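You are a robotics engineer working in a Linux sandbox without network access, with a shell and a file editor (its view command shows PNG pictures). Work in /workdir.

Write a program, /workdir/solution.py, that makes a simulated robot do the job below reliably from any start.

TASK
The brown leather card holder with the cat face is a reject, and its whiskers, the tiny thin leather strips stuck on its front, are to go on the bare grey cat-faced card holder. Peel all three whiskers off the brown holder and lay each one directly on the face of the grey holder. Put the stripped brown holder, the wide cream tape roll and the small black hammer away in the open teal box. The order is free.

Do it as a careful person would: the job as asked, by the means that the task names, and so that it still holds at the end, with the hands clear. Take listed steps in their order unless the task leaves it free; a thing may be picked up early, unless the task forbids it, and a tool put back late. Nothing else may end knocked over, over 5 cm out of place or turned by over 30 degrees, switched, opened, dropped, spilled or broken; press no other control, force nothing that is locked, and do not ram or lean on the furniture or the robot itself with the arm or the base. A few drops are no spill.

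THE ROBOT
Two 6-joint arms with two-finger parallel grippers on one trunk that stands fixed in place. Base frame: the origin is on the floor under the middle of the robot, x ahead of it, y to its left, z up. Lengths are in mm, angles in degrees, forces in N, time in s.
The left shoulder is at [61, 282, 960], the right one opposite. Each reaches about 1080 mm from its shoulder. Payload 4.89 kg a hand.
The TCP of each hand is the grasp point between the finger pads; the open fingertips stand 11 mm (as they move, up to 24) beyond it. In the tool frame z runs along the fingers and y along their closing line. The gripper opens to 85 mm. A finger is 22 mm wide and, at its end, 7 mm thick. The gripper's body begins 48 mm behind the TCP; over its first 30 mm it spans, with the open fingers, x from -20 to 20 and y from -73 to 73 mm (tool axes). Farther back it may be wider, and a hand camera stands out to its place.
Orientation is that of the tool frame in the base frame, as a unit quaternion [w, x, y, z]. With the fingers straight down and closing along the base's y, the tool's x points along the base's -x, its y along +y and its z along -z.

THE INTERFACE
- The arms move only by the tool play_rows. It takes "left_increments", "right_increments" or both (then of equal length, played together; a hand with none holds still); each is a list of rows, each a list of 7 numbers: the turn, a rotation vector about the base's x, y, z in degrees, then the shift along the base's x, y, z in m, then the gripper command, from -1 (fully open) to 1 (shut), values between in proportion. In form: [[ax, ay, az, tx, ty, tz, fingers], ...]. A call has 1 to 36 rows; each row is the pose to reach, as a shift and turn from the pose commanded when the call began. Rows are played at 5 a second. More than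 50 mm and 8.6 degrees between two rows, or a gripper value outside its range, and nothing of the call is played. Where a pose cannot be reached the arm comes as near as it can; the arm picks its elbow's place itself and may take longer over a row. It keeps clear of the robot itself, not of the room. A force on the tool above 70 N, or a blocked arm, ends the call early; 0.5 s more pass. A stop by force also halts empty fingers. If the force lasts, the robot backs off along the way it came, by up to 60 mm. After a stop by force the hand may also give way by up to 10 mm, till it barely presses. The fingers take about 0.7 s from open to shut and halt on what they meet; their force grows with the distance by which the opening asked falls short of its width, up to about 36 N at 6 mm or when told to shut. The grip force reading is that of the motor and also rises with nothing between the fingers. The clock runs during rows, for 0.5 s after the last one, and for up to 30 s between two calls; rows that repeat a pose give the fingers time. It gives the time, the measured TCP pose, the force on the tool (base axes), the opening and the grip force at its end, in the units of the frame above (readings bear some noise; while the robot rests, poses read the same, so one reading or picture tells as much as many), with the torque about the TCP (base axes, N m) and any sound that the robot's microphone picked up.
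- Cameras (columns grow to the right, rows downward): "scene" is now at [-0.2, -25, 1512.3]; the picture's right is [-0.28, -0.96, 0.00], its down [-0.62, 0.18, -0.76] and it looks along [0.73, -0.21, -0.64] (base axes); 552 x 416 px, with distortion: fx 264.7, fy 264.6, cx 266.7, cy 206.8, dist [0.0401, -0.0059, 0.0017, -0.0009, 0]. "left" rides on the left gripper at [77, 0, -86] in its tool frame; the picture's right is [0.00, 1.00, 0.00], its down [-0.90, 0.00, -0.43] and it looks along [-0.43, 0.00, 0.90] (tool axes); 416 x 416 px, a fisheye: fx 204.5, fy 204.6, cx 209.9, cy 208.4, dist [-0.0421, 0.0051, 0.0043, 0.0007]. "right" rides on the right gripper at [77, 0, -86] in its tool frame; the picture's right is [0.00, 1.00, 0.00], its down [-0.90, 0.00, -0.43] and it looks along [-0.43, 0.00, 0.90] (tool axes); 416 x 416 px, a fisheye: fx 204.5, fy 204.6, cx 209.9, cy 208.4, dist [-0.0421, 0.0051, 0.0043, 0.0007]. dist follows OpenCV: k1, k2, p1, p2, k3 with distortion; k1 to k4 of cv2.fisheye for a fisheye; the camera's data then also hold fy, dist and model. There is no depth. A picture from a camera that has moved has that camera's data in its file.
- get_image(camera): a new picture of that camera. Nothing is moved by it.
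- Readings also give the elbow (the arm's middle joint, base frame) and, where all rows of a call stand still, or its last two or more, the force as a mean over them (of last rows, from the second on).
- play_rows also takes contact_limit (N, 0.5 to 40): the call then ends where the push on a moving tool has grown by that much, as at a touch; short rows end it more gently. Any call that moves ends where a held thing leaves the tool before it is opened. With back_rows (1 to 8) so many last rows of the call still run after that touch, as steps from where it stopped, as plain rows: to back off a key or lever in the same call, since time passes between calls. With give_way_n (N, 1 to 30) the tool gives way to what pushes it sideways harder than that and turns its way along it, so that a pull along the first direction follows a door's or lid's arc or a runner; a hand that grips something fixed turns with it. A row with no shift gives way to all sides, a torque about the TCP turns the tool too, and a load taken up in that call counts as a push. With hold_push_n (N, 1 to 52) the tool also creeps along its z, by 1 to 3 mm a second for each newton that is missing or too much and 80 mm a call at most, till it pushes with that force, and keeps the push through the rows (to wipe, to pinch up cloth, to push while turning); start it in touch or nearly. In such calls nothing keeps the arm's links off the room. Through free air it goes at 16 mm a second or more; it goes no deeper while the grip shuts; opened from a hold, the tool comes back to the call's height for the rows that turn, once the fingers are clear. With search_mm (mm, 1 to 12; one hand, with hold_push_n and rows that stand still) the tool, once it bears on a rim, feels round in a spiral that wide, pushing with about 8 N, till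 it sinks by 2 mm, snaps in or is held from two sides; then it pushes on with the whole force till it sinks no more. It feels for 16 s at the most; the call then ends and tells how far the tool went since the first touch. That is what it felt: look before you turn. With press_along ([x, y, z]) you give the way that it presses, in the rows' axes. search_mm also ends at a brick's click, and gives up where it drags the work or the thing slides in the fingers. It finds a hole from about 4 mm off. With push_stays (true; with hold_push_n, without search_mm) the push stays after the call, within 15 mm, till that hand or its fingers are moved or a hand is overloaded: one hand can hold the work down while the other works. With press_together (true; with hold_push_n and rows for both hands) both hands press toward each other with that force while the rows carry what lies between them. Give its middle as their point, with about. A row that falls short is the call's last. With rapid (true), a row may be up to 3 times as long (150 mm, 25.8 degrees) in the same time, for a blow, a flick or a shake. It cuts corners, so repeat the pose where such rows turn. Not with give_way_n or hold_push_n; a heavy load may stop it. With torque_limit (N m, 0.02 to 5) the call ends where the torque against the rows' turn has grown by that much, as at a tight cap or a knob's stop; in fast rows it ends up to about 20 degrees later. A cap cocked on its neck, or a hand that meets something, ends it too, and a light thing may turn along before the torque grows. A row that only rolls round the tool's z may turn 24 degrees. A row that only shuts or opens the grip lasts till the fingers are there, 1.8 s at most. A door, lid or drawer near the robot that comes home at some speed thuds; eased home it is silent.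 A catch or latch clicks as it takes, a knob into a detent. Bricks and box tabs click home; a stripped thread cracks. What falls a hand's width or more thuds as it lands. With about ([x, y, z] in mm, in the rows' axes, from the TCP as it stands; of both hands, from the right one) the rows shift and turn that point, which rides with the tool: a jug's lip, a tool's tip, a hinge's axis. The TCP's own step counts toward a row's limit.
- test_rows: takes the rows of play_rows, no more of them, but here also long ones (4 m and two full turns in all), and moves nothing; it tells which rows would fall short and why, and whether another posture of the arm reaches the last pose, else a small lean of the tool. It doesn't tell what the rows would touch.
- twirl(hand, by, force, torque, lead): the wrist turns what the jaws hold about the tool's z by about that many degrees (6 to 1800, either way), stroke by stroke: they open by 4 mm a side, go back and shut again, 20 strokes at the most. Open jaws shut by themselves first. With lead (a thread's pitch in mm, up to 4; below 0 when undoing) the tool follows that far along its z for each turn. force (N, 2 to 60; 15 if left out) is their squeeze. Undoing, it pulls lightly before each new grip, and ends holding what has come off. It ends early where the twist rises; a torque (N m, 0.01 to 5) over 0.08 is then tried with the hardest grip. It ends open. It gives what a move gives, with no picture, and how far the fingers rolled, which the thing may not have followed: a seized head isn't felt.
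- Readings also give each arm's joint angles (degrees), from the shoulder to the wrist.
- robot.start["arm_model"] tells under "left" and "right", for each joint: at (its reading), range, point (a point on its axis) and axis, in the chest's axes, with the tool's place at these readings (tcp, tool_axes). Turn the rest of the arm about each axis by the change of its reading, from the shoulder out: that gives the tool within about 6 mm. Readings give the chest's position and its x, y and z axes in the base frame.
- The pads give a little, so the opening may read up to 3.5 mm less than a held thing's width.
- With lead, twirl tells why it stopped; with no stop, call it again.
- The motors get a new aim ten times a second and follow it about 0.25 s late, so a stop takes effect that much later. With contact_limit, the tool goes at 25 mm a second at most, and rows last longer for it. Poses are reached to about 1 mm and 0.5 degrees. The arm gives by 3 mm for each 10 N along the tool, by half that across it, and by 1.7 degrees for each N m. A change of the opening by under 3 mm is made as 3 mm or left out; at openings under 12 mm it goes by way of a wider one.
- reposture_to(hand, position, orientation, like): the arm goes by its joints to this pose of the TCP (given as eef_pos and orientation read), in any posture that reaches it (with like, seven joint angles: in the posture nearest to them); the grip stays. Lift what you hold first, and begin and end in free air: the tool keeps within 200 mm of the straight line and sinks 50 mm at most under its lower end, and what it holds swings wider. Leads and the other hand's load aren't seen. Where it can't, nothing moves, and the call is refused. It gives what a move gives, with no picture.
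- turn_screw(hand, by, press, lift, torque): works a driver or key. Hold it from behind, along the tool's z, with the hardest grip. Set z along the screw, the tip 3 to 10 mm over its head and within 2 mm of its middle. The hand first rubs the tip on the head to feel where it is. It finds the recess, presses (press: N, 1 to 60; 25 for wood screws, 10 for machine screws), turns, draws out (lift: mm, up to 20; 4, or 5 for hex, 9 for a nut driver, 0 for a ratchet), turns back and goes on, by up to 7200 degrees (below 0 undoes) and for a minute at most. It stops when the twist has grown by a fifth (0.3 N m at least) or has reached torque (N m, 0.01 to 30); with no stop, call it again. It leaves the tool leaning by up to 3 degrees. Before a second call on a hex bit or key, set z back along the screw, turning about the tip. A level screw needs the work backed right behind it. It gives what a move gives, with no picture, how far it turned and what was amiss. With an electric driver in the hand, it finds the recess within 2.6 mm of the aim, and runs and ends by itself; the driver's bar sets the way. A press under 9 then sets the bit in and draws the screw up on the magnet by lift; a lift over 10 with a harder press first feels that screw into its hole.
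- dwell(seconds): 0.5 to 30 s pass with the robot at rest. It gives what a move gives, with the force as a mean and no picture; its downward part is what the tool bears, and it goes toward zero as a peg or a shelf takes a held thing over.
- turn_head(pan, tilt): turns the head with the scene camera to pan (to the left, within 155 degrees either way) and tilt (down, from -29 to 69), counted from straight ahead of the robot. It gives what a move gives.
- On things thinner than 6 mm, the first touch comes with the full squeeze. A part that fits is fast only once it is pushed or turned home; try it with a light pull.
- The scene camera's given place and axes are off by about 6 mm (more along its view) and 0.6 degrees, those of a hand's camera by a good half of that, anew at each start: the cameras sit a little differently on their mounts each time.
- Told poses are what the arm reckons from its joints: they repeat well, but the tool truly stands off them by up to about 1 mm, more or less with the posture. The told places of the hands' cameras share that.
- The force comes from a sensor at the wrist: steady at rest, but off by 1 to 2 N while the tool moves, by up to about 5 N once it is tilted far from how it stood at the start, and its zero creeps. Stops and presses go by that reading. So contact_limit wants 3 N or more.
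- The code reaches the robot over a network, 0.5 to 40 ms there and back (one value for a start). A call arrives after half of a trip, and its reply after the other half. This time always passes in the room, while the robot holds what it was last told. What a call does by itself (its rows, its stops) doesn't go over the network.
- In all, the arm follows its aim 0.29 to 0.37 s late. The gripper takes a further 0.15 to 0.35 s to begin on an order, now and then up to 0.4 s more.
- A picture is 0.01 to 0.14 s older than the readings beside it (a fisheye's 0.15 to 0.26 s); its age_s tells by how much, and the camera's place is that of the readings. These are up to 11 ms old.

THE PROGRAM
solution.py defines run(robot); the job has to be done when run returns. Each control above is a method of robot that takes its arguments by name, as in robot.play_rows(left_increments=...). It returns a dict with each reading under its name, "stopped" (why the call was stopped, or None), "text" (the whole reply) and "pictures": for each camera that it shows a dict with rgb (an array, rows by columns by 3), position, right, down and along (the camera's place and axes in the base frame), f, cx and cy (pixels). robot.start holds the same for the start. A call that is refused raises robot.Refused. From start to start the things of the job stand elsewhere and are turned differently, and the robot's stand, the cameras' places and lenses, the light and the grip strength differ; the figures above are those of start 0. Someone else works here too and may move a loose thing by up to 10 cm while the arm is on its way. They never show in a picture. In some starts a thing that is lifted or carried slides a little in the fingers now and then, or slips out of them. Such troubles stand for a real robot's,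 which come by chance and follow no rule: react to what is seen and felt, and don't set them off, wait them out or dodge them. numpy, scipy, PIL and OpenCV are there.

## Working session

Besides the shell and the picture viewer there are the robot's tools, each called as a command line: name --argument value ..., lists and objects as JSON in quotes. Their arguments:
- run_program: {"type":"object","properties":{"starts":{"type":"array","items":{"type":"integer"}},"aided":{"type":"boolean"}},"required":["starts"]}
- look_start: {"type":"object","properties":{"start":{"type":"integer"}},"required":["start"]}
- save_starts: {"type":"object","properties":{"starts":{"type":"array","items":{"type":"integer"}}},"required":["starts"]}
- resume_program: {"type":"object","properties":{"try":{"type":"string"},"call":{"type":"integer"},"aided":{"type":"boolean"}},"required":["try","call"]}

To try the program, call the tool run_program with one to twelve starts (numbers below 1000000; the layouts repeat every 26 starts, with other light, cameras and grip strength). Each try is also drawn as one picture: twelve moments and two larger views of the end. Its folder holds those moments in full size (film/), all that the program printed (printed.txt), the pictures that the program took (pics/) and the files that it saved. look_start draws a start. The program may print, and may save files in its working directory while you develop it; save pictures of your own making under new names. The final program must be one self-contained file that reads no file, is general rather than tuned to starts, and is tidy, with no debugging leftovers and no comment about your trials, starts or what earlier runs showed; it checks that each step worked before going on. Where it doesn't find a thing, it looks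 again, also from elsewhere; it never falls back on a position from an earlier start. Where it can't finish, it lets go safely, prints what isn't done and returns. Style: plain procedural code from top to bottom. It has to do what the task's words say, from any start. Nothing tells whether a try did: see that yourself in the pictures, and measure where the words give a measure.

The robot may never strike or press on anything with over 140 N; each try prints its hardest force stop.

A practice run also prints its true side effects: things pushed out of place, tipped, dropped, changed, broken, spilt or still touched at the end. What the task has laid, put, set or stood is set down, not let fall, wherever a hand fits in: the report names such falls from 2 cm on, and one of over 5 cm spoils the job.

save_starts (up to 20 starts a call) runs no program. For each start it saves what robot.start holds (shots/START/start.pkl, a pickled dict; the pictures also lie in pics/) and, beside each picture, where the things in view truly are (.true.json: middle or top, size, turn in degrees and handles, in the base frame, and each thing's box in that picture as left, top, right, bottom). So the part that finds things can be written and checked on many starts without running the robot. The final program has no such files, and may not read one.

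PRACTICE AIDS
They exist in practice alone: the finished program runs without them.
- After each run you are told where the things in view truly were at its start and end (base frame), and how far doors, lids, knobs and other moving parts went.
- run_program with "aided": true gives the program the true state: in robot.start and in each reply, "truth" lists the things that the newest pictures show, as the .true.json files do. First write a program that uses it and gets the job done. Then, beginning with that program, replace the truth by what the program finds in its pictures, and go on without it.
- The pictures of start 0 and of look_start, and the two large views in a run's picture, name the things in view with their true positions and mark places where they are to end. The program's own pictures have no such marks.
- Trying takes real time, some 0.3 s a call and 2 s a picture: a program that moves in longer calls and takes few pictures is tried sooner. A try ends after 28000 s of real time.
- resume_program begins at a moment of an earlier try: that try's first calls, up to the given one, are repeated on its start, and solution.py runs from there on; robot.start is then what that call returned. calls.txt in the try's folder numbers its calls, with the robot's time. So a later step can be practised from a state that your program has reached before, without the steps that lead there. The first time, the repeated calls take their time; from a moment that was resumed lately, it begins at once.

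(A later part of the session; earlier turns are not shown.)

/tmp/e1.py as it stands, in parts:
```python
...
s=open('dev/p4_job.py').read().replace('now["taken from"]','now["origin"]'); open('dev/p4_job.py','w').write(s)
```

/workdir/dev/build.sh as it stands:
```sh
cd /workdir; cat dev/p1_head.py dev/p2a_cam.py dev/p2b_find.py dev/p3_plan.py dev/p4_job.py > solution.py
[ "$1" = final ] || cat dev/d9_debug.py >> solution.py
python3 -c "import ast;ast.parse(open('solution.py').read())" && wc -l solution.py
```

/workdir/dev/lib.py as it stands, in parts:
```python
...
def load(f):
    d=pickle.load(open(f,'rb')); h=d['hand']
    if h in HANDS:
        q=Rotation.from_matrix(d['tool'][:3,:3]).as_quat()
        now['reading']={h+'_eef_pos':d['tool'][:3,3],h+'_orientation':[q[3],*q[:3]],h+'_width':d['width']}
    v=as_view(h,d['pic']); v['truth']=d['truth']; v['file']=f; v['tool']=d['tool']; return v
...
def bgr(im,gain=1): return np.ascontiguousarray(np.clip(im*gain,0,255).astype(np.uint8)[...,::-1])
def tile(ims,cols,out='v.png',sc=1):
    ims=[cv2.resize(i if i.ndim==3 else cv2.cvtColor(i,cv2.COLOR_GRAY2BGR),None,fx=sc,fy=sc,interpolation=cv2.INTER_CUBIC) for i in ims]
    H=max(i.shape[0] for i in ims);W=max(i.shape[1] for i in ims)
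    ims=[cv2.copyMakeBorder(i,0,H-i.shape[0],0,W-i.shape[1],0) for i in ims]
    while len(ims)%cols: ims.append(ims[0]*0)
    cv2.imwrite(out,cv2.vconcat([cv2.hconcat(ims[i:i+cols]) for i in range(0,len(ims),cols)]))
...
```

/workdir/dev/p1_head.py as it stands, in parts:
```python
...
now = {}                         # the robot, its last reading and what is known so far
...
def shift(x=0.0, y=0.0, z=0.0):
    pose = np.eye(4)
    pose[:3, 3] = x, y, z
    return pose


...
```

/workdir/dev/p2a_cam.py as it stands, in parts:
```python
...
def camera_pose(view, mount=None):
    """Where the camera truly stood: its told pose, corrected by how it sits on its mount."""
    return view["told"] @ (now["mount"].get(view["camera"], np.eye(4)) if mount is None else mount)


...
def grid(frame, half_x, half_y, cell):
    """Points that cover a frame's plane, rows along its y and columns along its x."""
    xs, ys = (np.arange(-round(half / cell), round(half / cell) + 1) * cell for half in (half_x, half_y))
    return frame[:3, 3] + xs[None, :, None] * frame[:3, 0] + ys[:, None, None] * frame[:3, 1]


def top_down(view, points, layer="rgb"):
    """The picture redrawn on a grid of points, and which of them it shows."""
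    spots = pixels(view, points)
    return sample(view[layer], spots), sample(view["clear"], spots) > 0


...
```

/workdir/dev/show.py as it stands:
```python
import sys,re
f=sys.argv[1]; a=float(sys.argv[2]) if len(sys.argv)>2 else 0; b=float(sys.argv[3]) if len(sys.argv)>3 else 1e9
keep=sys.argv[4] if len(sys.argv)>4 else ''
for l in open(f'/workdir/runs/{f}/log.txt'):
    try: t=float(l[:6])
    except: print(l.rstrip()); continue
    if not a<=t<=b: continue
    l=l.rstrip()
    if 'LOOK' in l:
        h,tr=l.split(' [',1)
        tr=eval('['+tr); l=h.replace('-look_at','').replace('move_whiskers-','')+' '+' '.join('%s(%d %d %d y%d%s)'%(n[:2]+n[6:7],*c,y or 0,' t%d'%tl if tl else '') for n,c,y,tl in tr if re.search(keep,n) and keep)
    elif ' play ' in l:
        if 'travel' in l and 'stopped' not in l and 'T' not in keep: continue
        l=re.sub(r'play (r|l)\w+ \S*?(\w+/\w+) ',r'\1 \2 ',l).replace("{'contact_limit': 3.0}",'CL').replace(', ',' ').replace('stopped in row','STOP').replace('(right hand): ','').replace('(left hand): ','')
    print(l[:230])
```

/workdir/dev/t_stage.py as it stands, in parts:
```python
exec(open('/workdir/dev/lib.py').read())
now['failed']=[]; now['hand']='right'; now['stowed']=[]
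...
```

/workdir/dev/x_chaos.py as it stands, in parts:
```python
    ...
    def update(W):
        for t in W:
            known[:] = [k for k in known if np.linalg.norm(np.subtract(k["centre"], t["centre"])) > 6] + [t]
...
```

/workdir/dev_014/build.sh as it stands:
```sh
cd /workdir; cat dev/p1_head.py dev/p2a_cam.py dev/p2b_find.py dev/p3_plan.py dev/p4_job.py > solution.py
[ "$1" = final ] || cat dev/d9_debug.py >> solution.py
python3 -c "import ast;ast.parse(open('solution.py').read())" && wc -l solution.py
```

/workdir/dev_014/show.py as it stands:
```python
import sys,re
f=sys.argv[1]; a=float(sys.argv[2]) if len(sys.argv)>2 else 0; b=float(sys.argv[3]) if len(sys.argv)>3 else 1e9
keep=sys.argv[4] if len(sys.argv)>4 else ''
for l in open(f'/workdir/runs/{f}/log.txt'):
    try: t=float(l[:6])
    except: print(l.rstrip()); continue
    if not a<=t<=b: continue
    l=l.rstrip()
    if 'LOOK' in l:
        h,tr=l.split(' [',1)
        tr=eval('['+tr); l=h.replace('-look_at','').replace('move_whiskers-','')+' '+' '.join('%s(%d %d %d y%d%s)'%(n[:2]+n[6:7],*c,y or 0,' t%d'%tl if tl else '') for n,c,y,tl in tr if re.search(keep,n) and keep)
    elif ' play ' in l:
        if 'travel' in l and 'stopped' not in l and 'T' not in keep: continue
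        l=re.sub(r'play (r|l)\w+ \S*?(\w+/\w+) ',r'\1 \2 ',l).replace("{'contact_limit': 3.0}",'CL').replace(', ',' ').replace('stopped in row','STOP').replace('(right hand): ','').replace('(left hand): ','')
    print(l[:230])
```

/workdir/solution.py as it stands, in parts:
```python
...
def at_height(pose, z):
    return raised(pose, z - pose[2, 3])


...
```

```bash
cd /workdir; cat > dev/t_flip.py <<'EOF'
exec(open('/workdir/dev/lib.py').read())
ims=[]; S=[]; cnt={}
for run in sorted(glob.glob('runs/0[01]*_*')):
    seenk={}
    for f in sorted(glob.glob(run+'/*.pkl')):
        d=pickle.load(open(f,'rb'))
        if 'now' not in d: continue
        for t in d.get('truth') or []:
            if 'whisker' in t['name'] and t.get('tilt',0)>45 and 740<t['centre'][2]<760:
                key=tuple(np.round(np.array(t['centre'][:2])/8))
                if seenk.get(key,0)>=3: continue
                now.update({k:v for k,v in d['now'].items() if k!='load'}); v=load(f); e=camera_pose(v)
                if np.linalg.norm(e[:3,3]-t['centre'])>200: continue
                rgb,seen=top_down(v,grid(shift(*t['centre']),22,22,0.28))
                if seen.mean()<0.9: continue
                seenk[key]=seenk.get(key,0)+1; S.append((f,t))
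                im=bgr(rgb,1.1); cv2.putText(im,run[5:].replace('_start','/')+' '+os.path.basename(f)[:2]+' t%d'%t['tilt'],(2,14),0,0.45,(0,0,255),1); ims.append(im)
print(len(ims)); tile(ims[:54],9); pickle.dump(S,open('/tmp/flip.pk','wb'))
EOF
timeout 500 python3 dev/t_flip.py
```

```text
15
```

View /workdir/v.png

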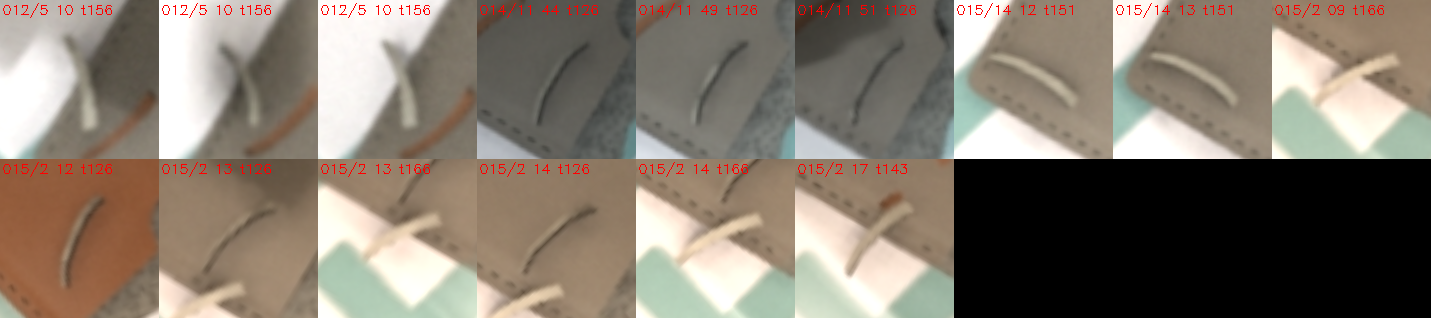

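```bash
cd /workdir; cat > dev/x_stress.py <<'EOF'

_bring, _left = bring, {"whisker": 3, "brown holder": 1, "hammer": 1}
def bring(hand, goal, lowest):
    name = now["load"]["name"]
    if _left.get(name, 0) > 0:
        _left[name] -= 1
        back = at_height(now["aim"][hand], max(lowest - (0 if name == "whisker" else 40), now["aim"][hand][2, 3]))
        for k in range(9):
            _bring(hand, goal, lowest); _bring(hand, back, lowest)
    _bring(hand, goal, lowest)
EOF
sh dev/build.sh; cat dev/x_stress.py >> solution.py
cat > dev/t_story.py <<'EOF'
import re,sys,glob
for f in sorted(sum([glob.glob(f'/workdir/runs/{p}*/log.txt') for p in sys.argv[1:]],[])):
    print('==',f.split('/')[-2]); known={}; out=''
    for l in open(f):
        if 'TROUBLE' in l: out+='\n%s ! %s'%(l[:6],re.sub(r'stopped in row.*hand\): ','',l[15:].strip())[:44])
        if 'take_whisker/set_fingers' in l or 'take/set_fingers' in l: out+=' <%s w%s>'%(l[:4].strip(),re.search(r' w ([\d.]+)',l)[1])
        if 'LOOK' in l and '\n' in out:
            for n,c,y,t in eval('['+l.split(' [',1)[1]):
                k=(n[:9],round(c[0]/6),round(c[1]/6))
                odd=c[2]<745 or (t or 0)>12
                if 'whi' in n or 'crook' in n:
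                    if c[2]<762 and (odd or c[2]<755) and k not in known: known[k]=1; out+=' W(%d %d %d t%d)'%(*c,t)
                elif ('brown cat' in n or 'ham' in n) and 'follow' in l and k not in known: known[k]=1; out+=' %s(%d %d %d t%d)'%('H' if 'ham' in n else 'B',*c,t or 0)
    print(out)
EOF
```

```text
1413 solution.py
```

run_program --starts '[25,26,30,31,4,12]' --aided true

```text
start 25: the program ran to its end; ended at 791 s after 367 calls; force stops 0; side effects: gift box was pushed out of place; picture: runs/026_start25/film.png
truly, at the start (base frame, mm): cat card holder middle [685.0, -49.0, 753.0], turned -59.0 degrees; brown cat holder middle [574.0, 79.0, 753.0], turned -45.0 degrees; double-sided tape roll middle [738.0, 108.0, 762.0], turned -45.0 degrees; small hammer middle [844.0, -237.0, 758.0], turned -138.0 degrees; leather offcut middle [463.0, 203.0, 752.0], turned -45.0 degrees; leather offcut middle [447.0, 201.0, 752.0], turned -45.0 degrees; leather offcut middle [451.0, 185.0, 752.0], turned -45.0 degrees; leather offcut middle [422.0, 244.0, 751.0], turned -45.0 degrees; leather offcut middle [428.0, 188.0, 750.0], turned -45.0 degrees; leather offcut middle [410.0, 209.0, 751.0], turned -45.0 degrees; tape liner scrap middle [390.0, 225.0, 752.0], turned -45.0 degrees; thread wisp middle [389.0, 216.0, 750.0], turned -45.0 degrees; leather offcut middle [388.0, 236.0, 751.0], turned -45.0 degrees; folded leather liner sheet middle [649.0, 343.0, 759.0], its own corners [[411.0, 368.0, 758.0], [413.0, 365.0, 757.0], [628.0, 581.0, 757.0], [626.0, 583.0, 759.0]], 52% lying open; folded faux leather middle [662.0, 338.0, 758.0], its own corners [[529.0, 258.0, 761.0], [411.0, 364.0, 754.0], [628.0, 581.0, 755.0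], [626.0, 583.0, 761.0]], 59% lying open; faux leather sheet middle [659.0, 342.0, 753.0], its own corners [[427.0, 373.0, 753.0], [687.0, 101.0, 753.0], [893.0, 316.0, 753.0], [631.0, 578.0, 753.0]], 100% lying open
truly, at the end (base frame, mm): crooked brown whisker middle [691.0, -78.0, 756.0], turned -64.0 degrees; cat card holder middle [685.0, -50.0, 753.0], turned -59.0 degrees; brown whisker middle [914.0, -106.0, 756.0], turned -20.0 degrees; brown whisker middle [655.0, -36.0, 756.0], turned 121.0 degrees; brown cat holder middle [866.0, -102.0, 757.0], turned 7.0 degrees; gift box top [873.0, -93.0, 754.0], turned -10.0 degrees; double-sided tape roll middle [863.0, -106.0, 768.0], turned -42.0 degrees; small hammer middle [865.0, -99.0, 806.0], turned -145.0 degrees; folded leather liner sheet middle [649.0, 343.0, 758.0], its own corners [[411.0, 368.0, 758.0], [413.0, 365.0, 757.0], [628.0, 581.0, 757.0], [626.0, 583.0, 759.0]], 52% lying open; folded faux leather middle [662.0, 338.0, 758.0], its own corners [[529.0, 258.0, 761.0], [411.0, 364.0, 754.0], [628.0, 581.0, 755.0], [626.0, 583.0, 761.0]], 59% lying open; faux leather sheet middle [659.0, 342.0, 753.0], its own corners [[427.0, 373.0, 753.0], [687.0, 101.0, 753.0], [893.0, 316.0, 753.0], [631.0, 578.0, 753.0]], 100% lying open; faux leather sheet middle [660.0, 341.0, 751.0], its own corners [[427.0, 374.0, 751.0], [686.0, 97.0, 751.0], [895.0, 314.0, 751.0], [631.0, 578.0, 751.0]], 100% lying open
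truly, parts that move: table drawer slides from 0 (shut) to 280 (open) mm: 0 at the start, 0 to 0 on the way, 0 at the end
Trying again: stopped in row 12 (right hand): the held thing left the tool; the commanded pose is now the measured one
Trying again: stopped in row 8 (right hand): the held thing left the tool; the commanded pose is now the measured one
Trying again: the whisker is not between the fingers
Trying again: the whisker is not between the fingers
Trying again: a whisker is nowhere to be seen
Trying again: a whisker is nowhere to be seen
Trying again: stopped in row 6 (right hand): the held thing left the tool; the commanded pose is now the measured one
Trying again: the brown holder did not get down into the box: stopped in row 4 (right hand): the held thing left the tool; the commanded pose is now the measured one
Trying again: the hammer did not get down into the box: stopped in row 12 (right hand): the force on the tool changed by as much as was asked; the commanded pose now lies on the row's line, as far along as the tool got
Not done: moving the whiskers (not all three whiskers lie on the grey holder)
end 791 s

start 26: the program ran to its end; ended at 437 s after 201 calls; force stops 0; side effects: none; picture: runs/026_start26/film.png
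truly, at the start (base frame, mm): cat card holder middle [720.0, -13.0, 753.0], turned -59.0 degrees; brown cat holder middle [609.0, 114.0, 753.0], turned -45.0 degrees; double-sided tape roll middle [773.0, 143.0, 762.0], turned -45.0 degrees; small hammer middle [910.0, -201.0, 758.0], turned -134.0 degrees; leather offcut middle [483.0, 236.0, 752.0], turned -45.0 degrees; leather offcut middle [498.0, 238.0, 752.0], turned -45.0 degrees; leather offcut middle [502.0, 249.0, 751.0], turned -45.0 degrees; leather offcut middle [457.0, 280.0, 751.0], turned -45.0 degrees; leather offcut middle [487.0, 220.0, 752.0], turned -45.0 degrees; leather offcut middle [445.0, 244.0, 751.0], turned -45.0 degrees; tape liner scrap middle [425.0, 261.0, 752.0], turned -45.0 degrees; leather offcut middle [463.0, 223.0, 750.0], turned -45.0 degrees; leather offcut middle [424.0, 271.0, 751.0], turned -45.0 degrees; thread wisp middle [424.0, 251.0, 750.0], turned -45.0 degrees; tape liner scrap middle [419.0, 240.0, 752.0], turned -45.0 degrees; leather sliver middle [418.0, 247.0, 751.0], turned -45.0 degrees
truly, at the end (base frame, mm): crooked brown whisker middle [722.0, -45.0, 756.0], turned -31.0 degrees; cat card holder middle [720.0, -13.0, 753.0], turned -59.0 degrees; brown whisker middle [708.0, 11.0, 756.0], turned -61.0 degrees; brown whisker middle [688.0, 0.0, 756.0], turned 121.0 degrees; brown cat holder middle [877.0, 20.0, 757.0], turned -134.0 degrees; gift box top [871.0, 23.0, 754.0], turned -45.0 degrees; double-sided tape roll middle [856.0, 24.0, 769.0], turned -73.0 degrees; small hammer middle [883.0, 24.0, 816.0], turned -1.0 degrees; folded leather liner sheet middle [684.0, 378.0, 758.0], its own corners [[446.0, 404.0, 758.0], [448.0, 400.0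, 757.0], [664.0, 616.0, 757.0], [661.0, 619.0, 759.0]], 52% lying open; folded faux leather middle [697.0, 373.0, 758.0], its own corners [[565.0, 293.0, 761.0], [447.0, 399.0, 754.0], [664.0, 616.0, 755.0], [661.0, 619.0, 761.0]], 59% lying open; faux leather sheet middle [695.0, 377.0, 753.0], its own corners [[462.0, 408.0, 753.0], [722.0, 136.0, 753.0], [928.0, 352.0, 753.0], [667.0, 613.0, 753.0]], 100% lying open
truly, parts that move: table drawer slides from 0 (shut) to 280 (open) mm: 0 at the start, 0 to 0 on the way, 0 at the end
Trying again: stopped in row 8 (right hand): the held thing left the tool; the commanded pose is now the measured one
Trying again: stopped in row 8 (right hand): the held thing left the tool; the commanded pose is now the measured one
Trying again: stopped in row 8 (right hand): the held thing left the tool; the commanded pose is now the measured one
Trying again: stopped in row 15 (right hand): the held thing left the tool; the commanded pose is now the measured one
Trying again: stopped in row 19 (right hand): the held thing left the tool; the commanded pose is now the measured one
end 437 s

start 30: the program ran to its end; ended at 857 s after 397 calls; force stops 0; side effects: none; picture: runs/026_start30/film.png
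truly, at the start (base frame, mm): cat card holder middle [720.0, -84.0, 753.0], turned -59.0 degrees; brown cat holder middle [609.0, 43.0, 753.0], turned -45.0 degrees; double-sided tape roll middle [773.0, 72.0, 762.0], turned -45.0 degrees; small hammer middle [944.0, -326.0, 758.0], turned -111.0 degrees; leather offcut middle [498.0, 167.0, 752.0], turned -45.0 degrees; leather offcut middle [483.0, 166.0, 752.0], turned -45.0 degrees; leather offcut middle [457.0, 209.0, 751.0], turned -45.0 degrees; leather offcut middle [487.0, 150.0, 752.0], turned -45.0 degrees; leather offcut middle [445.0, 174.0, 751.0], turned -45.0 degrees; leather offcut middle [463.0, 152.0, 750.0], turned -45.0 degrees; tape liner scrap middle [425.0, 190.0, 752.0], turned -45.0 degrees; leather offcut middle [424.0, 200.0, 751.0], turned -45.0 degrees; thread wisp middle [424.0, 181.0, 750.0], turned -45.0 degrees; folded leather liner sheet middle [684.0, 307.0, 759.0], its own corners [[446.0, 333.0, 758.0], [448.0, 330.0, 757.0], [664.0, 545.0, 757.0], [661.0, 548.0, 759.0]], 52% lying open; folded faux leather middle [697.0, 302.0, 758.0], its own corners [[565.0, 222.0, 761.0], [447.0, 328.0, 754.0], [664.0, 545.0, 755.0], [661.0, 548.0, 761.0]], 59% lying open; faux leather sheet middle [695.0, 307.0, 753.0], its own corners [[462.0, 338.0, 753.0], [722.0, 65.0, 753.0], [928.0, 281.0, 753.0], [667.0, 542.0, 753.0]], 100% lying open
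truly, at the end (base frame, mm): cat card holder middle [720.0, -84.0, 753.0], turned -59.0 degrees; brown cat holder middle [859.0, -59.0, 775.0], turned 43.0 degrees; gift box top [864.0, -51.0, 754.0], turned -49.0 degrees; double-sided tape roll middle [846.0, -51.0, 763.0], turned -119.0 degrees; small hammer middle [958.0, -173.0, 758.0], turned -36.0 degrees
truly, parts that move: table drawer slides from 0 (shut) to 280 (open) mm: 0 at the start, 0 to 0 on the way, 0 at the end; rivet press lever turns from 0 (shut) to 55 (open) degrees: -0 at the start, -0 to -0 on the way, -0 at the end; rivet press ram slides from 0 (shut) to 26 (open) mm: -0 at the start, -0 to -0 on the way, -0 at the end
Trying again: stopped in row 8 (right hand): the held thing left the tool; the commanded pose is now the measured one
Trying again: stopped in row 11 (right hand): the held thing left the tool; the commanded pose is now the measured one
Trying again: stopped in row 8 (right hand): the held thing left the tool; the commanded pose is now the measured one
Trying again: the brown holder is not where it was
Trying again: the brown holder is not between the fingers
Trying again: stopped in row 9 (right hand): the held thing left the tool; the commanded pose is now the measured one
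Trying again: the hammer is not between the fingers
Trying again: the hammer is not between the fingers
Trying again: stopped in row 4 (right hand): the held thing left the tool; the commanded pose is now the measured one
Trying again: the hammer is not between the fingers
Trying again: the fingers came down on something beside the hammer
Trying again: stopped in row 4 (right hand): the held thing left the tool; the commanded pose is now the measured one
Not done: putting the hammer away (the hammer is not in the box)
end 857 s

start 31: the program ran to its end; ended at 739 s after 365 calls; force stops 0; side effects: none; picture: runs/026_start31/film.png
truly, at the start (base frame, mm): cat card holder middle [756.0, -48.0, 753.0], turned -59.0 degrees; brown cat holder middle [644.0, 79.0, 753.0], turned -45.0 degrees; double-sided tape roll middle [809.0, 108.0, 762.0], turned -45.0 degrees; small hammer middle [941.0, -238.0, 758.0], turned 177.0 degrees; leather offcut middle [537.0, 214.0, 751.0], turned -45.0 degrees; leather offcut middle [534.0, 203.0, 752.0], turned -45.0 degrees; leather offcut middle [522.0, 185.0, 752.0], turned -45.0 degrees; leather offcut middle [518.0, 201.0, 752.0], turned -45.0 degrees; folded leather liner sheet middle [719.0, 343.0, 759.0], its own corners [[481.0, 369.0, 758.0], [483.0, 365.0, 757.0], [699.0, 581.0, 757.0], [696.0, 584.0, 759.0]], 52% lying open; leather offcut middle [498.0, 188.0, 750.0], turned -45.0 degrees; folded faux leather middle [732.0, 338.0, 758.0], its own corners [[600.0, 258.0, 761.0], [482.0, 364.0, 754.0], [699.0, 581.0, 755.0], [696.0, 584.0, 761.0]], 59% lying open; leather offcut middle [492.0, 245.0, 751.0], turned -45.0 degrees; faux leather sheet middle [730.0, 342.0, 753.0], its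 own corners [[497.0, 373.0, 753.0], [757.0, 101.0, 753.0], [964.0, 317.0, 753.0], [702.0, 578.0, 753.0]], 100% lying open; leather offcut middle [481.0, 209.0, 751.0], turned -45.0 degrees; faux leather sheet middle [731.0, 341.0, 751.0], its own corners [[498.0, 374.0, 751.0], [757.0, 97.0, 751.0], [965.0, 315.0, 751.0], [702.0, 578.0, 751.0]], 100% lying open; tape liner scrap middle [474.0, 214.0, 752.0], turned -44.0 degrees
truly, at the end (base frame, mm): cat card holder middle [756.0, -48.0, 753.0], turned -59.0 degrees; brown whisker middle [758.0, -25.0, 757.0], turned 142.0 degrees; brown whisker middle [767.0, -79.0, 756.0], turned 110.0 degrees; brown cat holder middle [912.0, -8.0, 757.0], turned -133.0 degrees; gift box top [908.0, -11.0, 754.0], turned -45.0 degrees; double-sided tape roll middle [914.0, 7.0, 769.0], turned -68.0 degrees; small hammer middle [906.0, -3.0, 804.0], turned 88.0 degrees
truly, parts that move: table drawer slides from 0 (shut) to 280 (open) mm: 0 at the start, 0 to 0 on the way, 0 at the end
Trying again: stopped in row 9 (right hand): the held thing left the tool; the commanded pose is now the measured one
Trying again: stopped in row 5 (right hand): the held thing left the tool; the commanded pose is now the measured one
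Trying again: stopped in row 8 (right hand): the held thing left the tool; the commanded pose is now the measured one
Trying again: the whisker is not between the fingers
Trying again: the whisker is not between the fingers
Trying again: a whisker is nowhere to be seen
Trying again: a whisker is nowhere to be seen
Trying again: stopped in row 9 (right hand): the held thing left the tool; the commanded pose is now the measured one
Trying again: stopped in row 5 (right hand): the held thing left the tool; the commanded pose is now the measured one
Trying again: stopped in row 15 (right hand): the held thing left the tool; the commanded pose is now the measured one
Not done: moving the whiskers (not all three whiskers lie on the grey holder)
end 739 s

start 4: the program ran to its end; ended at 500 s after 234 calls; force stops 0; side effects: none; picture: runs/026_start4/film.png
truly, at the start (base frame, mm): cat card holder middle [720.0, -84.0, 753.0], turned -59.0 degrees; brown cat holder middle [609.0, 43.0, 753.0], turned -45.0 degrees; double-sided tape roll middle [773.0, 72.0, 762.0], turned -45.0 degrees; small hammer middle [944.0, -326.0, 758.0], turned -111.0 degrees; leather offcut middle [498.0, 167.0, 752.0], turned -45.0 degrees; leather offcut middle [502.0, 178.0, 751.0], turned -45.0 degrees; leather offcut middle [483.0, 166.0, 752.0], turned -45.0 degrees; leather offcut middle [487.0, 150.0, 752.0], turned -45.0 degrees; leather offcut middle [463.0, 152.0, 750.0], turned -45.0 degrees; leather offcut middle [457.0, 209.0, 751.0], turned -45.0 degrees; leather offcut middle [445.0, 174.0, 751.0], turned -45.0 degrees; tape liner scrap middle [425.0, 190.0, 752.0], turned -45.0 degrees; thread wisp middle [424.0, 181.0, 750.0], turned -45.0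 degrees; leather offcut middle [424.0, 200.0, 751.0], turned -45.0 degrees; leather sliver middle [449.0, 117.0, 750.0], turned -45.0 degrees; tape liner scrap middle [419.0, 169.0, 752.0], turned -45.0 degrees
truly, at the end (base frame, mm): cat card holder middle [721.0, -85.0, 753.0], turned -59.0 degrees; brown cat holder middle [890.0, -56.0, 757.0], turned -135.0 degrees; double-sided tape roll middle [861.0, -51.0, 767.0], turned 69.0 degrees; small hammer middle [903.0, -49.0, 807.0], turned -2.0 degrees
truly, parts that move: table drawer slides from 0 (shut) to 280 (open) mm: 0 at the start, 0 to 0 on the way, 0 at the end; rivet press ram slides from 0 (shut) to 26 (open) mm: -0 at the start, -0 to -0 on the way, -0 at the end
Trying again: stopped in row 10 (right hand): the held thing left the tool; the commanded pose is now the measured one
Trying again: stopped in row 10 (right hand): the held thing left the tool; the commanded pose is now the measured one
Trying again: stopped in row 16 (right hand): the held thing left the tool; the commanded pose is now the measured one
end 500 s

start 12: the program ran to its end; ended at 495 s after 229 calls; force stops 0; side effects: none; picture: runs/026_start12/film.png
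truly, at the start (base frame, mm): cat card holder middle [685.0, 22.0, 753.0], turned -59.0 degrees; brown cat holder middle [574.0, 150.0, 753.0], turned -45.0 degrees; double-sided tape roll middle [738.0, 178.0, 762.0], turned -45.0 degrees; small hammer middle [835.0, -199.0, 758.0], turned -75.0 degrees; folded leather liner sheet middle [649.0, 413.0, 759.0], its own corners [[411.0, 439.0, 758.0], [413.0, 436.0, 757.0], [628.0, 651.0, 757.0], [626.0, 654.0, 759.0]], 52% lying open; folded faux leather middle [662.0, 408.0, 758.0], its own corners [[529.0, 328.0, 761.0], [411.0, 434.0, 754.0], [628.0, 651.0, 755.0], [626.0, 654.0, 761.0]], 59% lying open; faux leather sheet middle [659.0, 413.0, 753.0], its own corners [[427.0, 444.0, 753.0], [687.0, 171.0, 753.0], [893.0, 387.0, 753.0], [631.0, 648.0, 753.0]], 100% lying open; faux leather sheet middle [660.0, 411.0, 751.0], its own corners [[427.0, 444.0, 751.0], [686.0, 167.0, 751.0], [895.0, 385.0, 751.0], [631.0, 648.0, 751.0]], 100% lying open; leather offcut middle [463.0, 274.0, 752.0], turned -45.0 degrees; leather offcut middle [447.0, 272.0, 752.0], turned -45.0 degrees; leather offcut middle [422.0, 315.0, 751.0], turned -45.0 degrees; leather offcut middle [451.0, 256.0, 752.0], turned -45.0 degrees; leather offcut middle [428.0, 258.0, 750.0], turned -45.0 degrees; leather offcut middle [410.0, 280.0, 751.0], turned -45.0 degrees; leather offcut middle [388.0, 307.0, 751.0], turned -45.0 degrees; tape liner scrap middle [390.0, 296.0, 752.0], turned -45.0 degrees
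truly, at the end (base frame, mm): crooked brown whisker middle [687.0, -9.0, 756.0], turned -29.0 degrees; cat card holder middle [685.0, 22.0, 753.0], turned -59.0 degrees; brown cat holder middle [842.0, 66.0, 757.0], turned -46.0 degrees; gift box top [833.0, 65.0, 754.0], turned -45.0 degrees; double-sided tape roll middle [818.0, 65.0, 769.0], turned -73.0 degrees; small hammer middle [846.0, 63.0, 816.0], turned 2.0 degrees; folded leather liner sheet middle [649.0, 413.0, 758.0], its own corners [[411.0, 439.0, 758.0], [413.0, 436.0, 757.0], [628.0, 651.0, 757.0], [626.0, 654.0, 759.0]], 52% lying open; folded faux leather middle [662.0, 408.0, 758.0], its own corners [[529.0, 328.0, 761.0], [411.0, 434.0, 754.0], [628.0, 651.0, 755.0], [626.0, 654.0, 761.0]], 59% lying open; faux leather sheet middle [659.0, 413.0, 753.0], its own corners [[427.0, 444.0, 753.0], [687.0, 171.0, 753.0], [893.0, 387.0, 753.0], [631.0, 648.0, 753.0]], 100% lying open; faux leather sheet middle [660.0, 411.0, 751.0], its own corners [[427.0, 444.0, 751.0], [686.0, 167.0, 751.0], [895.0, 385.0, 751.0], [631.0, 648.0, 751.0]], 100% lying open
truly, parts that move: table drawer slides from 0 (shut) to 280 (open) mm: 0 at the start, 0 to 0 on the way, 0 at the end
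Trying again: stopped in row 7 (right hand): the held thing left the tool; the commanded pose is now the measured one
Trying again: stopped in row 6 (right hand): the held thing left the tool; the commanded pose is now the measured one
Trying again: stopped in row 6 (left hand): the held thing left the tool; the commanded pose is now the measured one
Trying again: stopped in row 13 (right hand): the held thing left the tool; the commanded pose is now the measured one
end 495 s
```

```bash
cd /workdir; python3 dev/t_story.py 026
```

```text
== 026_start12
 <70 w26.1> <140 w26.1>
 159.3 ! the held thing left the tool; the commanded  B(573 151 753 t0) H(835 -199 758 t0) <178 w26.1>
 213.1 ! the held thing left the tool; the commanded  W(643 68 753 t56) <259 w8.2> <263 w3.5> <319 w58.9>
 321.0 ! the held thing left the tool; the commanded  B(572 153 753 t0) <344 w58.9> B(842 66 757 t0) <377 w6.6> <432 w12.1>
 447.2 ! the held thing left the tool; the commanded  H(852 -155 758 t0) <469 w12.1> H(846 63 816 t28)
== 026_start25
 <72 w25.9>
  84.0 ! the held thing left the tool; the commanded  B(575 79 753 t0) H(844 -237 758 t0) <102 w25.9> <174 w25.9>
 213.4 ! the held thing left the tool; the commanded  W(600 43 754 t171) <256 w21.6>
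 256.8 ! the whisker is not between the fingers <299 w7.6> <303 w0.0>
 303.8 ! the whisker is not between the fingers
 405.3 ! a whisker is nowhere to be seen
 499.2 ! a whisker is nowhere to be seen <519 w58.9>
 539.2 ! the held thing left the tool; the commanded  W(709 15 754 t179) B(677 47 755 t2) <560 w58.9>
 566.2 ! the brown holder did not get down into the b W(865 -43 756 t178) B(829 -12 757 t0) <619 w6.8> <670 w15.1> W(907 -124 756 t178)
 734.5 ! the hammer did not get down into the box: th W(913 -107 756 t178) B(866 -103 757 t0) H(846 -236 758 t0) <766 w12.1> H(865 -99 806 t29)
== 026_start26
 <66 w25.9>
  75.7 ! the held thing left the tool; the commanded  B(611 114 753 t0) H(910 -201 758 t0) <95 w25.9>
 109.3 ! the held thing left the tool; the commanded  <127 w25.9>
 138.0 ! the held thing left the tool; the commanded  <181 w25.9> <213 w58.8>
 230.3 ! the held thing left the tool; the commanded  B(633 103 753 t0) <248 w58.8> B(878 20 757 t0) <307 w6.3> <363 w11.8>
 384.2 ! the held thing left the tool; the commanded  H(931 -190 758 t0) <403 w11.8> H(883 24 816 t28)
== 026_start30
 <71 w26.0>
  90.7 ! the held thing left the tool; the commanded  W(663 -52 752 t0) B(610 44 753 t0) H(944 -326 758 t0) <132 w26.0>
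 172.6 ! the held thing left the tool; the commanded  <212 w26.0> <284 w26.0> <311 w26.0> <345 w58.8>
 359.2 ! the held thing left the tool; the commanded  B(770 26 770 t161)
 378.6 ! the brown holder is not where it was <423 w12.0>
 423.2 ! the brown holder is not between the fingers B(774 20 788 t89) <546 w6.5> B(791 38 752 t177) <592 w74.9> B(862 -63 775 t177) <684 w12.0>
 710.6 ! the held thing left the tool; the commanded  B(859 -59 775 t177) H(948 -186 758 t0) <741 w0.0>
 741.1 ! the hammer is not between the fingers H(951 -183 758 t0) <762 w0.0>
 762.5 ! the hammer is not between the fingers H(952 -182 758 t0) <783 w13.5>
 785.0 ! the held thing left the tool; the commanded  <805 w0.0>
 805.2 ! the hammer is not between the fingers H(957 -177 758 t0)
 820.9 ! the fingers came down on something beside th <836 w14.0>
 837.7 ! the held thing left the tool; the commanded  H(958 -173 758 t0)
== 026_start31
 <69 w26.0>
  85.6 ! the held thing left the tool; the commanded  W(676 -17 752 t0) B(646 79 753 t0) H(941 -238 758 t0) <122 w26.0>
 135.5 ! the held thing left the tool; the commanded  W(705 21 752 t0) <173 w26.0>
 184.3 ! the held thing left the tool; the commanded  <226 w21.7>
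 226.2 ! the whisker is not between the fingers <267 w21.7>
 267.4 ! the whisker is not between the fingers B(657 75 753 t0) <308 w8.1> <312 w3.1> B(657 77 753 t0) <342 w7.8> <346 w2.5>
 414.3 ! a whisker is nowhere to be seen
 510.4 ! a whisker is nowhere to be seen <535 w58.9>
 537.9 ! the held thing left the tool; the commanded  B(675 49 753 t0) <555 w58.9>
 556.8 ! the held thing left the tool; the commanded  B(673 41 753 t0) <574 w58.9> B(912 -18 757 t0) <634 w6.5> <680 w15.2>
 696.5 ! the held thing left the tool; the commanded  H(939 -230 758 t0) <714 w14.9> B(912 -8 757 t0) H(906 -3 804 t36)
== 026_start4
 <69 w26.0> <144 w26.0>
 184.5 ! the held thing left the tool; the commanded  B(609 44 753 t0) H(944 -326 758 t0) <222 w26.0> <290 w26.0> <321 w58.9>
 324.3 ! the held thing left the tool; the commanded  B(744 -9 755 t2) <351 w59.1> B(879 -50 757 t0) <391 w6.9> <438 w12.0>
 470.4 ! the held thing left the tool; the commanded  B(890 -56 757 t0) H(903 -49 807 t144)
```

```bash
cd /workdir; python3 dev/show.py 026_start25 655 765 'gift|ham|T' | grep -v "spot\|look_at/travel" | cut -c1-215 | head -50
```

```text
 655.4 LOOK 96_put_away-take-locate-follow smh(844 -237 758 y-138) gio(838 -11 798 y-45)
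 657.9 LOOK 97_put_away-take-locate-follow smh(844 -237 758 y-138) gio(838 -11 798 y-45)
 663.0 r take/travel 11  [839.9 -241.4 836.7] goal [840.1 -241.5 836.8] tilt 40 F [-0.2 1.1 0.3] T [-0.16 0.05 -0.08] w 38.3
 663.0 LOOK 98_put_away-take smh(844 -237 758 y-138) gio(838 -11 798 y-45)
 663.0   still hammer (844.2 -238.0 750.0 y-138) (838.3 -242.2 750.0 y-138) 0.81 True
 664.6 r put_away/take 2  [834.2 -245.7 800.8] goal [834.3 -245.8 800.8] tilt 40 F [-0.3 1.3 0.9] T [-0.22 0.07 -0.11] w 38.3
 667.9 r take/touch 13 CL [834.1 -245.9 776.4] goal [834.3 -245.8 776.8] tilt 40 F [-0.1 1.2 0.7] T [-0.2 0.08 -0.09] w 38.3
 670.4 r take/set_fingers 6  [834.1 -245.9 776.3] goal [834.3 -245.8 776.8] tilt 40 F [-0.3 1.2 0.7] T [-0.23 0.07 -0.14] w 15.1
 674.1 r bring/bring 15  [832.4 -11.3 939.0] goal [832.2 -11.2 939.0] tilt 0 F [-0.1 -0.3 -1.8] T [0.06 0.0 0.01] w 15.1
 677.0 r bring/bring 11  [834.7 -246.0 851.2] goal [834.3 -245.8 851.8] tilt 40 F [-0.3 1.8 -0.1] T [-0.34 0.14 -0.14] w 15.1
 679.9 r bring/bring 11  [832.0 -11.1 938.8] goal [832.2 -11.2 939.0] tilt 0 F [-0.1 -0.9 -1.0] T [0.13 0.01 -0.01] w 15.1
 682.8 r bring/bring 11  [834.0 -245.9 851.7] goal [834.3 -245.8 851.8] tilt 40 F [-0.2 0.8 -0.6] T [-0.2 0.12 -0.08] w 15.1
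 685.7 r bring/bring 11  [832.2 -11.0 938.6] goal [832.2 -11.2 939.0] tilt 0 F [0.7 -0.2 -1.0] T [0.04 0.12 0.0] w 15.1
 688.6 r bring/bring 11  [834.7 -245.6 851.5] goal [834.3 -245.8 851.8] tilt 40 F [0.0 0.9 -1.2] T [-0.18 0.1 -0.07] w 15.1
 691.5 r bring/bring 11  [832.0 -11.2 938.5] goal [832.2 -11.2 939.0] tilt 0 F [-0.5 -1.2 -1.2] T [0.19 -0.05 0.0] w 15.1
 694.4 r bring/bring 11  [834.1 -245.8 851.0] goal [834.3 -245.8 851.8] tilt 40 F [0.4 0.6 -0.2] T [-0.2 0.23 -0.01] w 15.1
 697.3 r bring/bring 11  [831.9 -11.6 938.5] goal [832.2 -11.2 939.0] tilt 0 F [0.1 -1.1 -1.2] T [0.16 0.03 0.0] w 14.8
 700.2 r bring/bring 11  [834.4 -246.3 851.2] goal [834.3 -245.8 851.8] tilt 40 F [0.2 2.0 -0.7] T [-0.34 0.16 -0.13] w 14.8
 703.1 r bring/bring 11  [832.1 -11.1 938.6] goal [832.2 -11.2 939.0] tilt 0 F [0.8 -1.0 -1.7] T [0.15 0.13 0.0] w 14.8
 706.0 r bring/bring 11  [834.3 -245.8 851.1] goal [834.3 -245.8 851.8] tilt 40 F [0.5 0.8 -1.4] T [-0.16 0.14 -0.04] w 14.8
 708.9 r bring/bring 11  [832.1 -11.0 938.4] goal [832.2 -11.2 939.0] tilt 0 F [0.5 -0.9 -1.4] T [0.13 0.09 -0.01] w 14.8
 711.8 r bring/bring 11  [834.5 -245.9 851.1] goal [834.3 -245.8 851.8] tilt 40 F [0.4 1.4 -1.0] T [-0.24 0.17 -0.08] w 14.8
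 714.6 r bring/bring 11  [831.8 -10.8 938.7] goal [832.2 -11.2 939.0] tilt 0 F [0.6 -0.6 -1.3] T [0.1 0.11 -0.01] w 14.8
 717.5 r bring/bring 11  [834.4 -245.7 851.1] goal [834.3 -245.8 851.8] tilt 40 F [0.2 1.1 -1.8] T [-0.17 0.09 -0.07] w 14.8
 720.4 r bring/bring 11  [832.3 -10.9 938.5] goal [832.2 -11.2 939.0] tilt 0 F [0.9 -0.8 -1.1] T [0.12 0.16 0.0] w 14.8
 723.5 r bring/bring 11  [833.9 -246.7 852.1] goal [834.3 -245.8 851.8] tilt 40 F [0.5 -0.5 0.2] T [0.0 0.02 -0.09] w 14.8
 726.4 r bring/bring 11  [832.0 -10.8 938.4] goal [832.2 -11.2 939.0] tilt 0 F [0.4 -1.4 -0.8] T [0.21 0.08 -0.01] w 14.8
 726.4 LOOK 99_way-lower_into_box-stayed_put-stayed_put smh(832 -11 914 y180 t30) gio(867 -111 798 y-13)
 726.4   glance box 0.18 0.12 d3.0 False
 727.8 r look_past/travel 3  [852.2 -41.5 938.6] goal [852.2 -41.2 939.0] tilt 0 F [0.3 -0.2 -1.2] T [0.03 0.08 0.0] w 14.8
 727.8 LOOK 100_put_away-lower_into_box-look_past smh(852 -41 914 y180 t30) gio(867 -111 798 y-13)
 727.8   still box (837.7 -11.2 750.0 y45) (866.5 -111.6 750.0 y77) 0.22 False
 730.2 r bring/bring 7  [862.1 -114.4 938.3] goal [861.9 -114.5 939.0] tilt 0 F [0.4 -0.6 -1.3] T [0.07 0.1 -0.01] w 14.8
 730.2 LOOK 101_way-lower_into_box-stayed_put-stayed_put smh(862 -115 914 y-148 t30) gio(867 -111 798 y-13)
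 730.2   glance box 0.96 0.66 d1.0 True
 733.2 r put_away/lower_into_box 16 CL [861.1 -114.2 903.0] goal [861.9 -114.5 876.3] tilt 0 F [-0.5 0.1 -1.1] T [0.03 0.08 0.0] w 14.8 STOP 12 the force on the tool change
 734.5 r put_away/lower_into_box 3  [862.2 -114.7 939.0] goal [861.9 -114.5 939.0] tilt 0 F [0.5 -0.8 -1.9] T [0.11 0.1 -0.02] w 14.8
 734.5 TROUBLE the hammer did not get down into the box: stopped in row 12 (right hand): the force on the tool changed by as much as was asked; the commanded pose now lies on the row's line, as far along as the tool
 736.4 r recover/set_fingers 6  [862.3 -114.6 938.9] goal [861.9 -114.5 939.0] tilt 0 F [0.4 -0.9 -2.0] T [0.12 0.09 -0.01] w 14.8
 739.1 r recover/travel 10  [834.9 -246.1 797.4] goal [834.3 -245.8 796.8] tilt 40 F [0.3 0.7 1.6] T [-0.3 0.3 -0.04] w 14.8
 741.2 r recover/touch 8 CL [834.8 -246.2 780.8] goal [834.3 -245.8 774.8] tilt 40 F [0.2 0.6 1.7] T [-0.11 0.07 0.02] w 14.8 STOP 8 the force on the tool changed
 743.5 r release/set_fingers 6  [834.8 -246.2 780.8] goal [834.8 -246.2 780.8] tilt 40 F [0.4 0.9 0.9] T [-0.17 0.15 -0.04] w 25.9
 745.4 r recover/recover 6  [834.8 -246.3 920.1] goal [834.8 -246.2 920.0] tilt 40 F [0.5 1.1 0.5] T [-0.17 0.13 -0.07] w 25.9
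 747.7 LOOK 102_put_away-follow smh(846 -236 758 y-140) gio(873 -94 798 y-10)
 755.6 r take/travel 16  [856.6 -225.6 922.1] goal [856.6 -225.7 921.6] tilt 24 F [0.2 0.4 0.8] T [-0.09 0.11 -0.03] w 38.0
 759.3 r take/travel 15  [854.5 -229.5 836.5] goal [854.1 -229.3 836.8] tilt 40 F [0.4 0.6 0.6] T [-0.12 0.13 -0.03] w 38.0
 759.3 LOOK 103_put_away-take smh(846 -236 758 y-140) gio(873 -94 798 y-10)
 759.3   still hammer (846.8 -235.6 750.0 y-139) (846.5 -235.2 750.0 y-139) 0.94 True
 760.5 r put_away/take 2  [854.5 -228.5 801.4] goal [853.8 -229.0 800.8] tilt 40 F [0.1 0.1 0.9] T [-0.1 0.14 -0.01] w 38.0
 763.8 r take/touch 13 CL [854.2 -229.1 777.4] goal [853.8 -229.0 776.8] tilt 40 F [0.6 1.3 0.8] T [-0.21 0.17 -0.07] w 38.0
```

```bash
cd /workdir; python3 dev/show.py 026_start30 708 790 'gift|ham|T' | grep -v "spot\|look_at/travel\|recover" | cut -c1-200 | head -30; ls runs/026_start30/*take.pkl | tail -7
```

```text
 708.2 r bring/bring 19  [860.7 -56.3 927.3] goal [860.9 -56.5 927.3] tilt 10 F [0.1 -1.2 -1.5] T [0.15 0.03 0.03] w 12.0
 710.6 r bring/bring 19  [908.1 -192.8 908.9] goal [950.0 -313.4 852.7] tilt 30 F [0.1 -1.8 0.4] T [0.2 0.02 0.07] w 0.0 STOP 9 the held thing left the tool;
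 710.6 TROUBLE stopped in row 9 (right hand): the held thing left the tool; the commanded pose is now the measured one
 715.0 r release/set_fingers 6  [908.2 -192.8 908.8] goal [908.1 -192.8 908.9] tilt 18 F [-0.3 -1.1 0.5] T [0.1 -0.03 0.03] w 10.9
 718.9 LOOK 94_put_away-follow smh(948 -186 758 y-38)
 722.2 LOOK 95_put_away-follow smh(948 -186 758 y-38) gio(864 -51 798 y-49)
 728.6 r take/travel 21  [942.0 -224.6 919.8] goal [942.5 -224.8 920.0] tilt 14 F [-0.2 -1.6 0.5] T [0.18 -0.03 0.06] w 38.0
 733.4 r take/travel 20  [965.7 -205.4 839.4] goal [965.7 -205.3 839.5] tilt 16 F [0.5 -1.7 0.9] T [0.2 0.1 0.08] w 38.0
 733.4 LOOK 96_put_away-take smh(948 -186 758 y-38) gio(864 -51 798 y-49)
 733.4   still hammer (949.1 -185.5 750.0 y-38) (950.0 -187.1 750.0 y-39) 0.85 True
 734.6 r put_away/take 2  [966.2 -207.1 803.1] goal [966.6 -207.0 803.5] tilt 16 F [0.6 -1.4 0.4] T [0.17 0.09 0.07] w 38.0
 737.9 r take/touch 13 CL [966.6 -207.0 782.6] goal [966.6 -207.0 779.5] tilt 16 F [0.3 -1.3 0.2] T [0.11 0.05 0.06] w 38.0 STOP 13 the force on the tool change
 738.8 r put_away/take 1  [966.2 -206.9 783.7] goal [966.6 -207.0 783.3] tilt 15 F [0.9 -1.3 0.6] T [0.12 0.13 0.06] w 38.0
 741.1 r take/set_fingers 6  [966.9 -207.0 789.3] goal [966.6 -207.0 783.3] tilt 15 F [-2.1 -2.6 9.4] T [0.27 0.08 0.09] w 0.0
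 741.1 TROUBLE the hammer is not between the fingers
 745.8 r release/set_fingers 6  [966.9 -207.1 788.3] goal [966.9 -207.0 789.3] tilt 16 F [1.1 -1.6 -0.4] T [0.18 0.12 0.08] w 10.9
 750.6 LOOK 97_put_away-follow smh(951 -183 758 y-37) gio(864 -51 798 y-49)
 754.5 r take/travel 9  [969.1 -202.7 838.9] goal [969.1 -202.1 839.5] tilt 16 F [0.7 -1.8 0.1] T [0.22 0.09 0.09] w 38.5
 754.5 LOOK 98_put_away-take smh(951 -183 758 y-37) gio(864 -51 798 y-49)
 754.5   still hammer (952.0 -182.7 750.0 y-37) (952.6 -184.5 750.0 y-37) 0.84 True
 755.7 r put_away/take 2  [969.9 -203.9 802.9] goal [969.9 -203.7 803.5] tilt 16 F [0.2 -1.2 0.5] T [0.13 0.04 0.06] w 38.5
 758.8 r take/touch 13 CL [969.8 -204.1 783.7] goal [969.9 -203.7 779.5] tilt 16 F [0.1 -1.0 0.5] T [0.12 0.01 0.06] w 38.5 STOP 13 the force on the tool change
 759.7 r put_away/take 1  [969.7 -203.9 785.2] goal [969.8 -204.1 784.4] tilt 15 F [0.0 -0.9 0.5] T [0.1 -0.03 0.05] w 38.5
 762.5 r take/set_fingers 6  [969.7 -204.0 789.0] goal [969.8 -204.1 784.4] tilt 15 F [-1.0 -1.6 7.2] T [0.18 0.19 0.09] w 0.0
 762.5 TROUBLE the hammer is not between the fingers
 767.1 r release/set_fingers 6  [969.7 -204.1 789.2] goal [969.7 -204.0 789.0] tilt 15 F [0.5 -1.5 0.4] T [0.17 0.08 0.08] w 10.9
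 771.9 LOOK 99_put_away-follow smh(952 -182 758 y-36) gio(864 -51 798 y-49)
 776.4 r take/travel 10  [943.5 -186.3 840.9] goal [943.5 -186.6 840.7] tilt 26 F [-0.2 -1.6 0.4] T [0.19 -0.04 0.05] w 38.5
 776.4 LOOK 100_put_away-take smh(952 -182 758 y-36) gio(864 -51 798 y-49)
 776.4   still hammer (953.7 -181.5 750.0 y-36) (954.5 -182.6 750.0 y-36) 0.80 True
runs/026_start30/42_put_away-take.pkl
runs/026_start30/48_put_away-take.pkl
runs/026_start30/71_put_away-take.pkl
runs/026_start30/77_put_away-take.pkl
runs/026_start30/93_put_away-take.pkl
runs/026_start30/96_put_away-take.pkl
runs/026_start30/98_put_away-take.pkl
```

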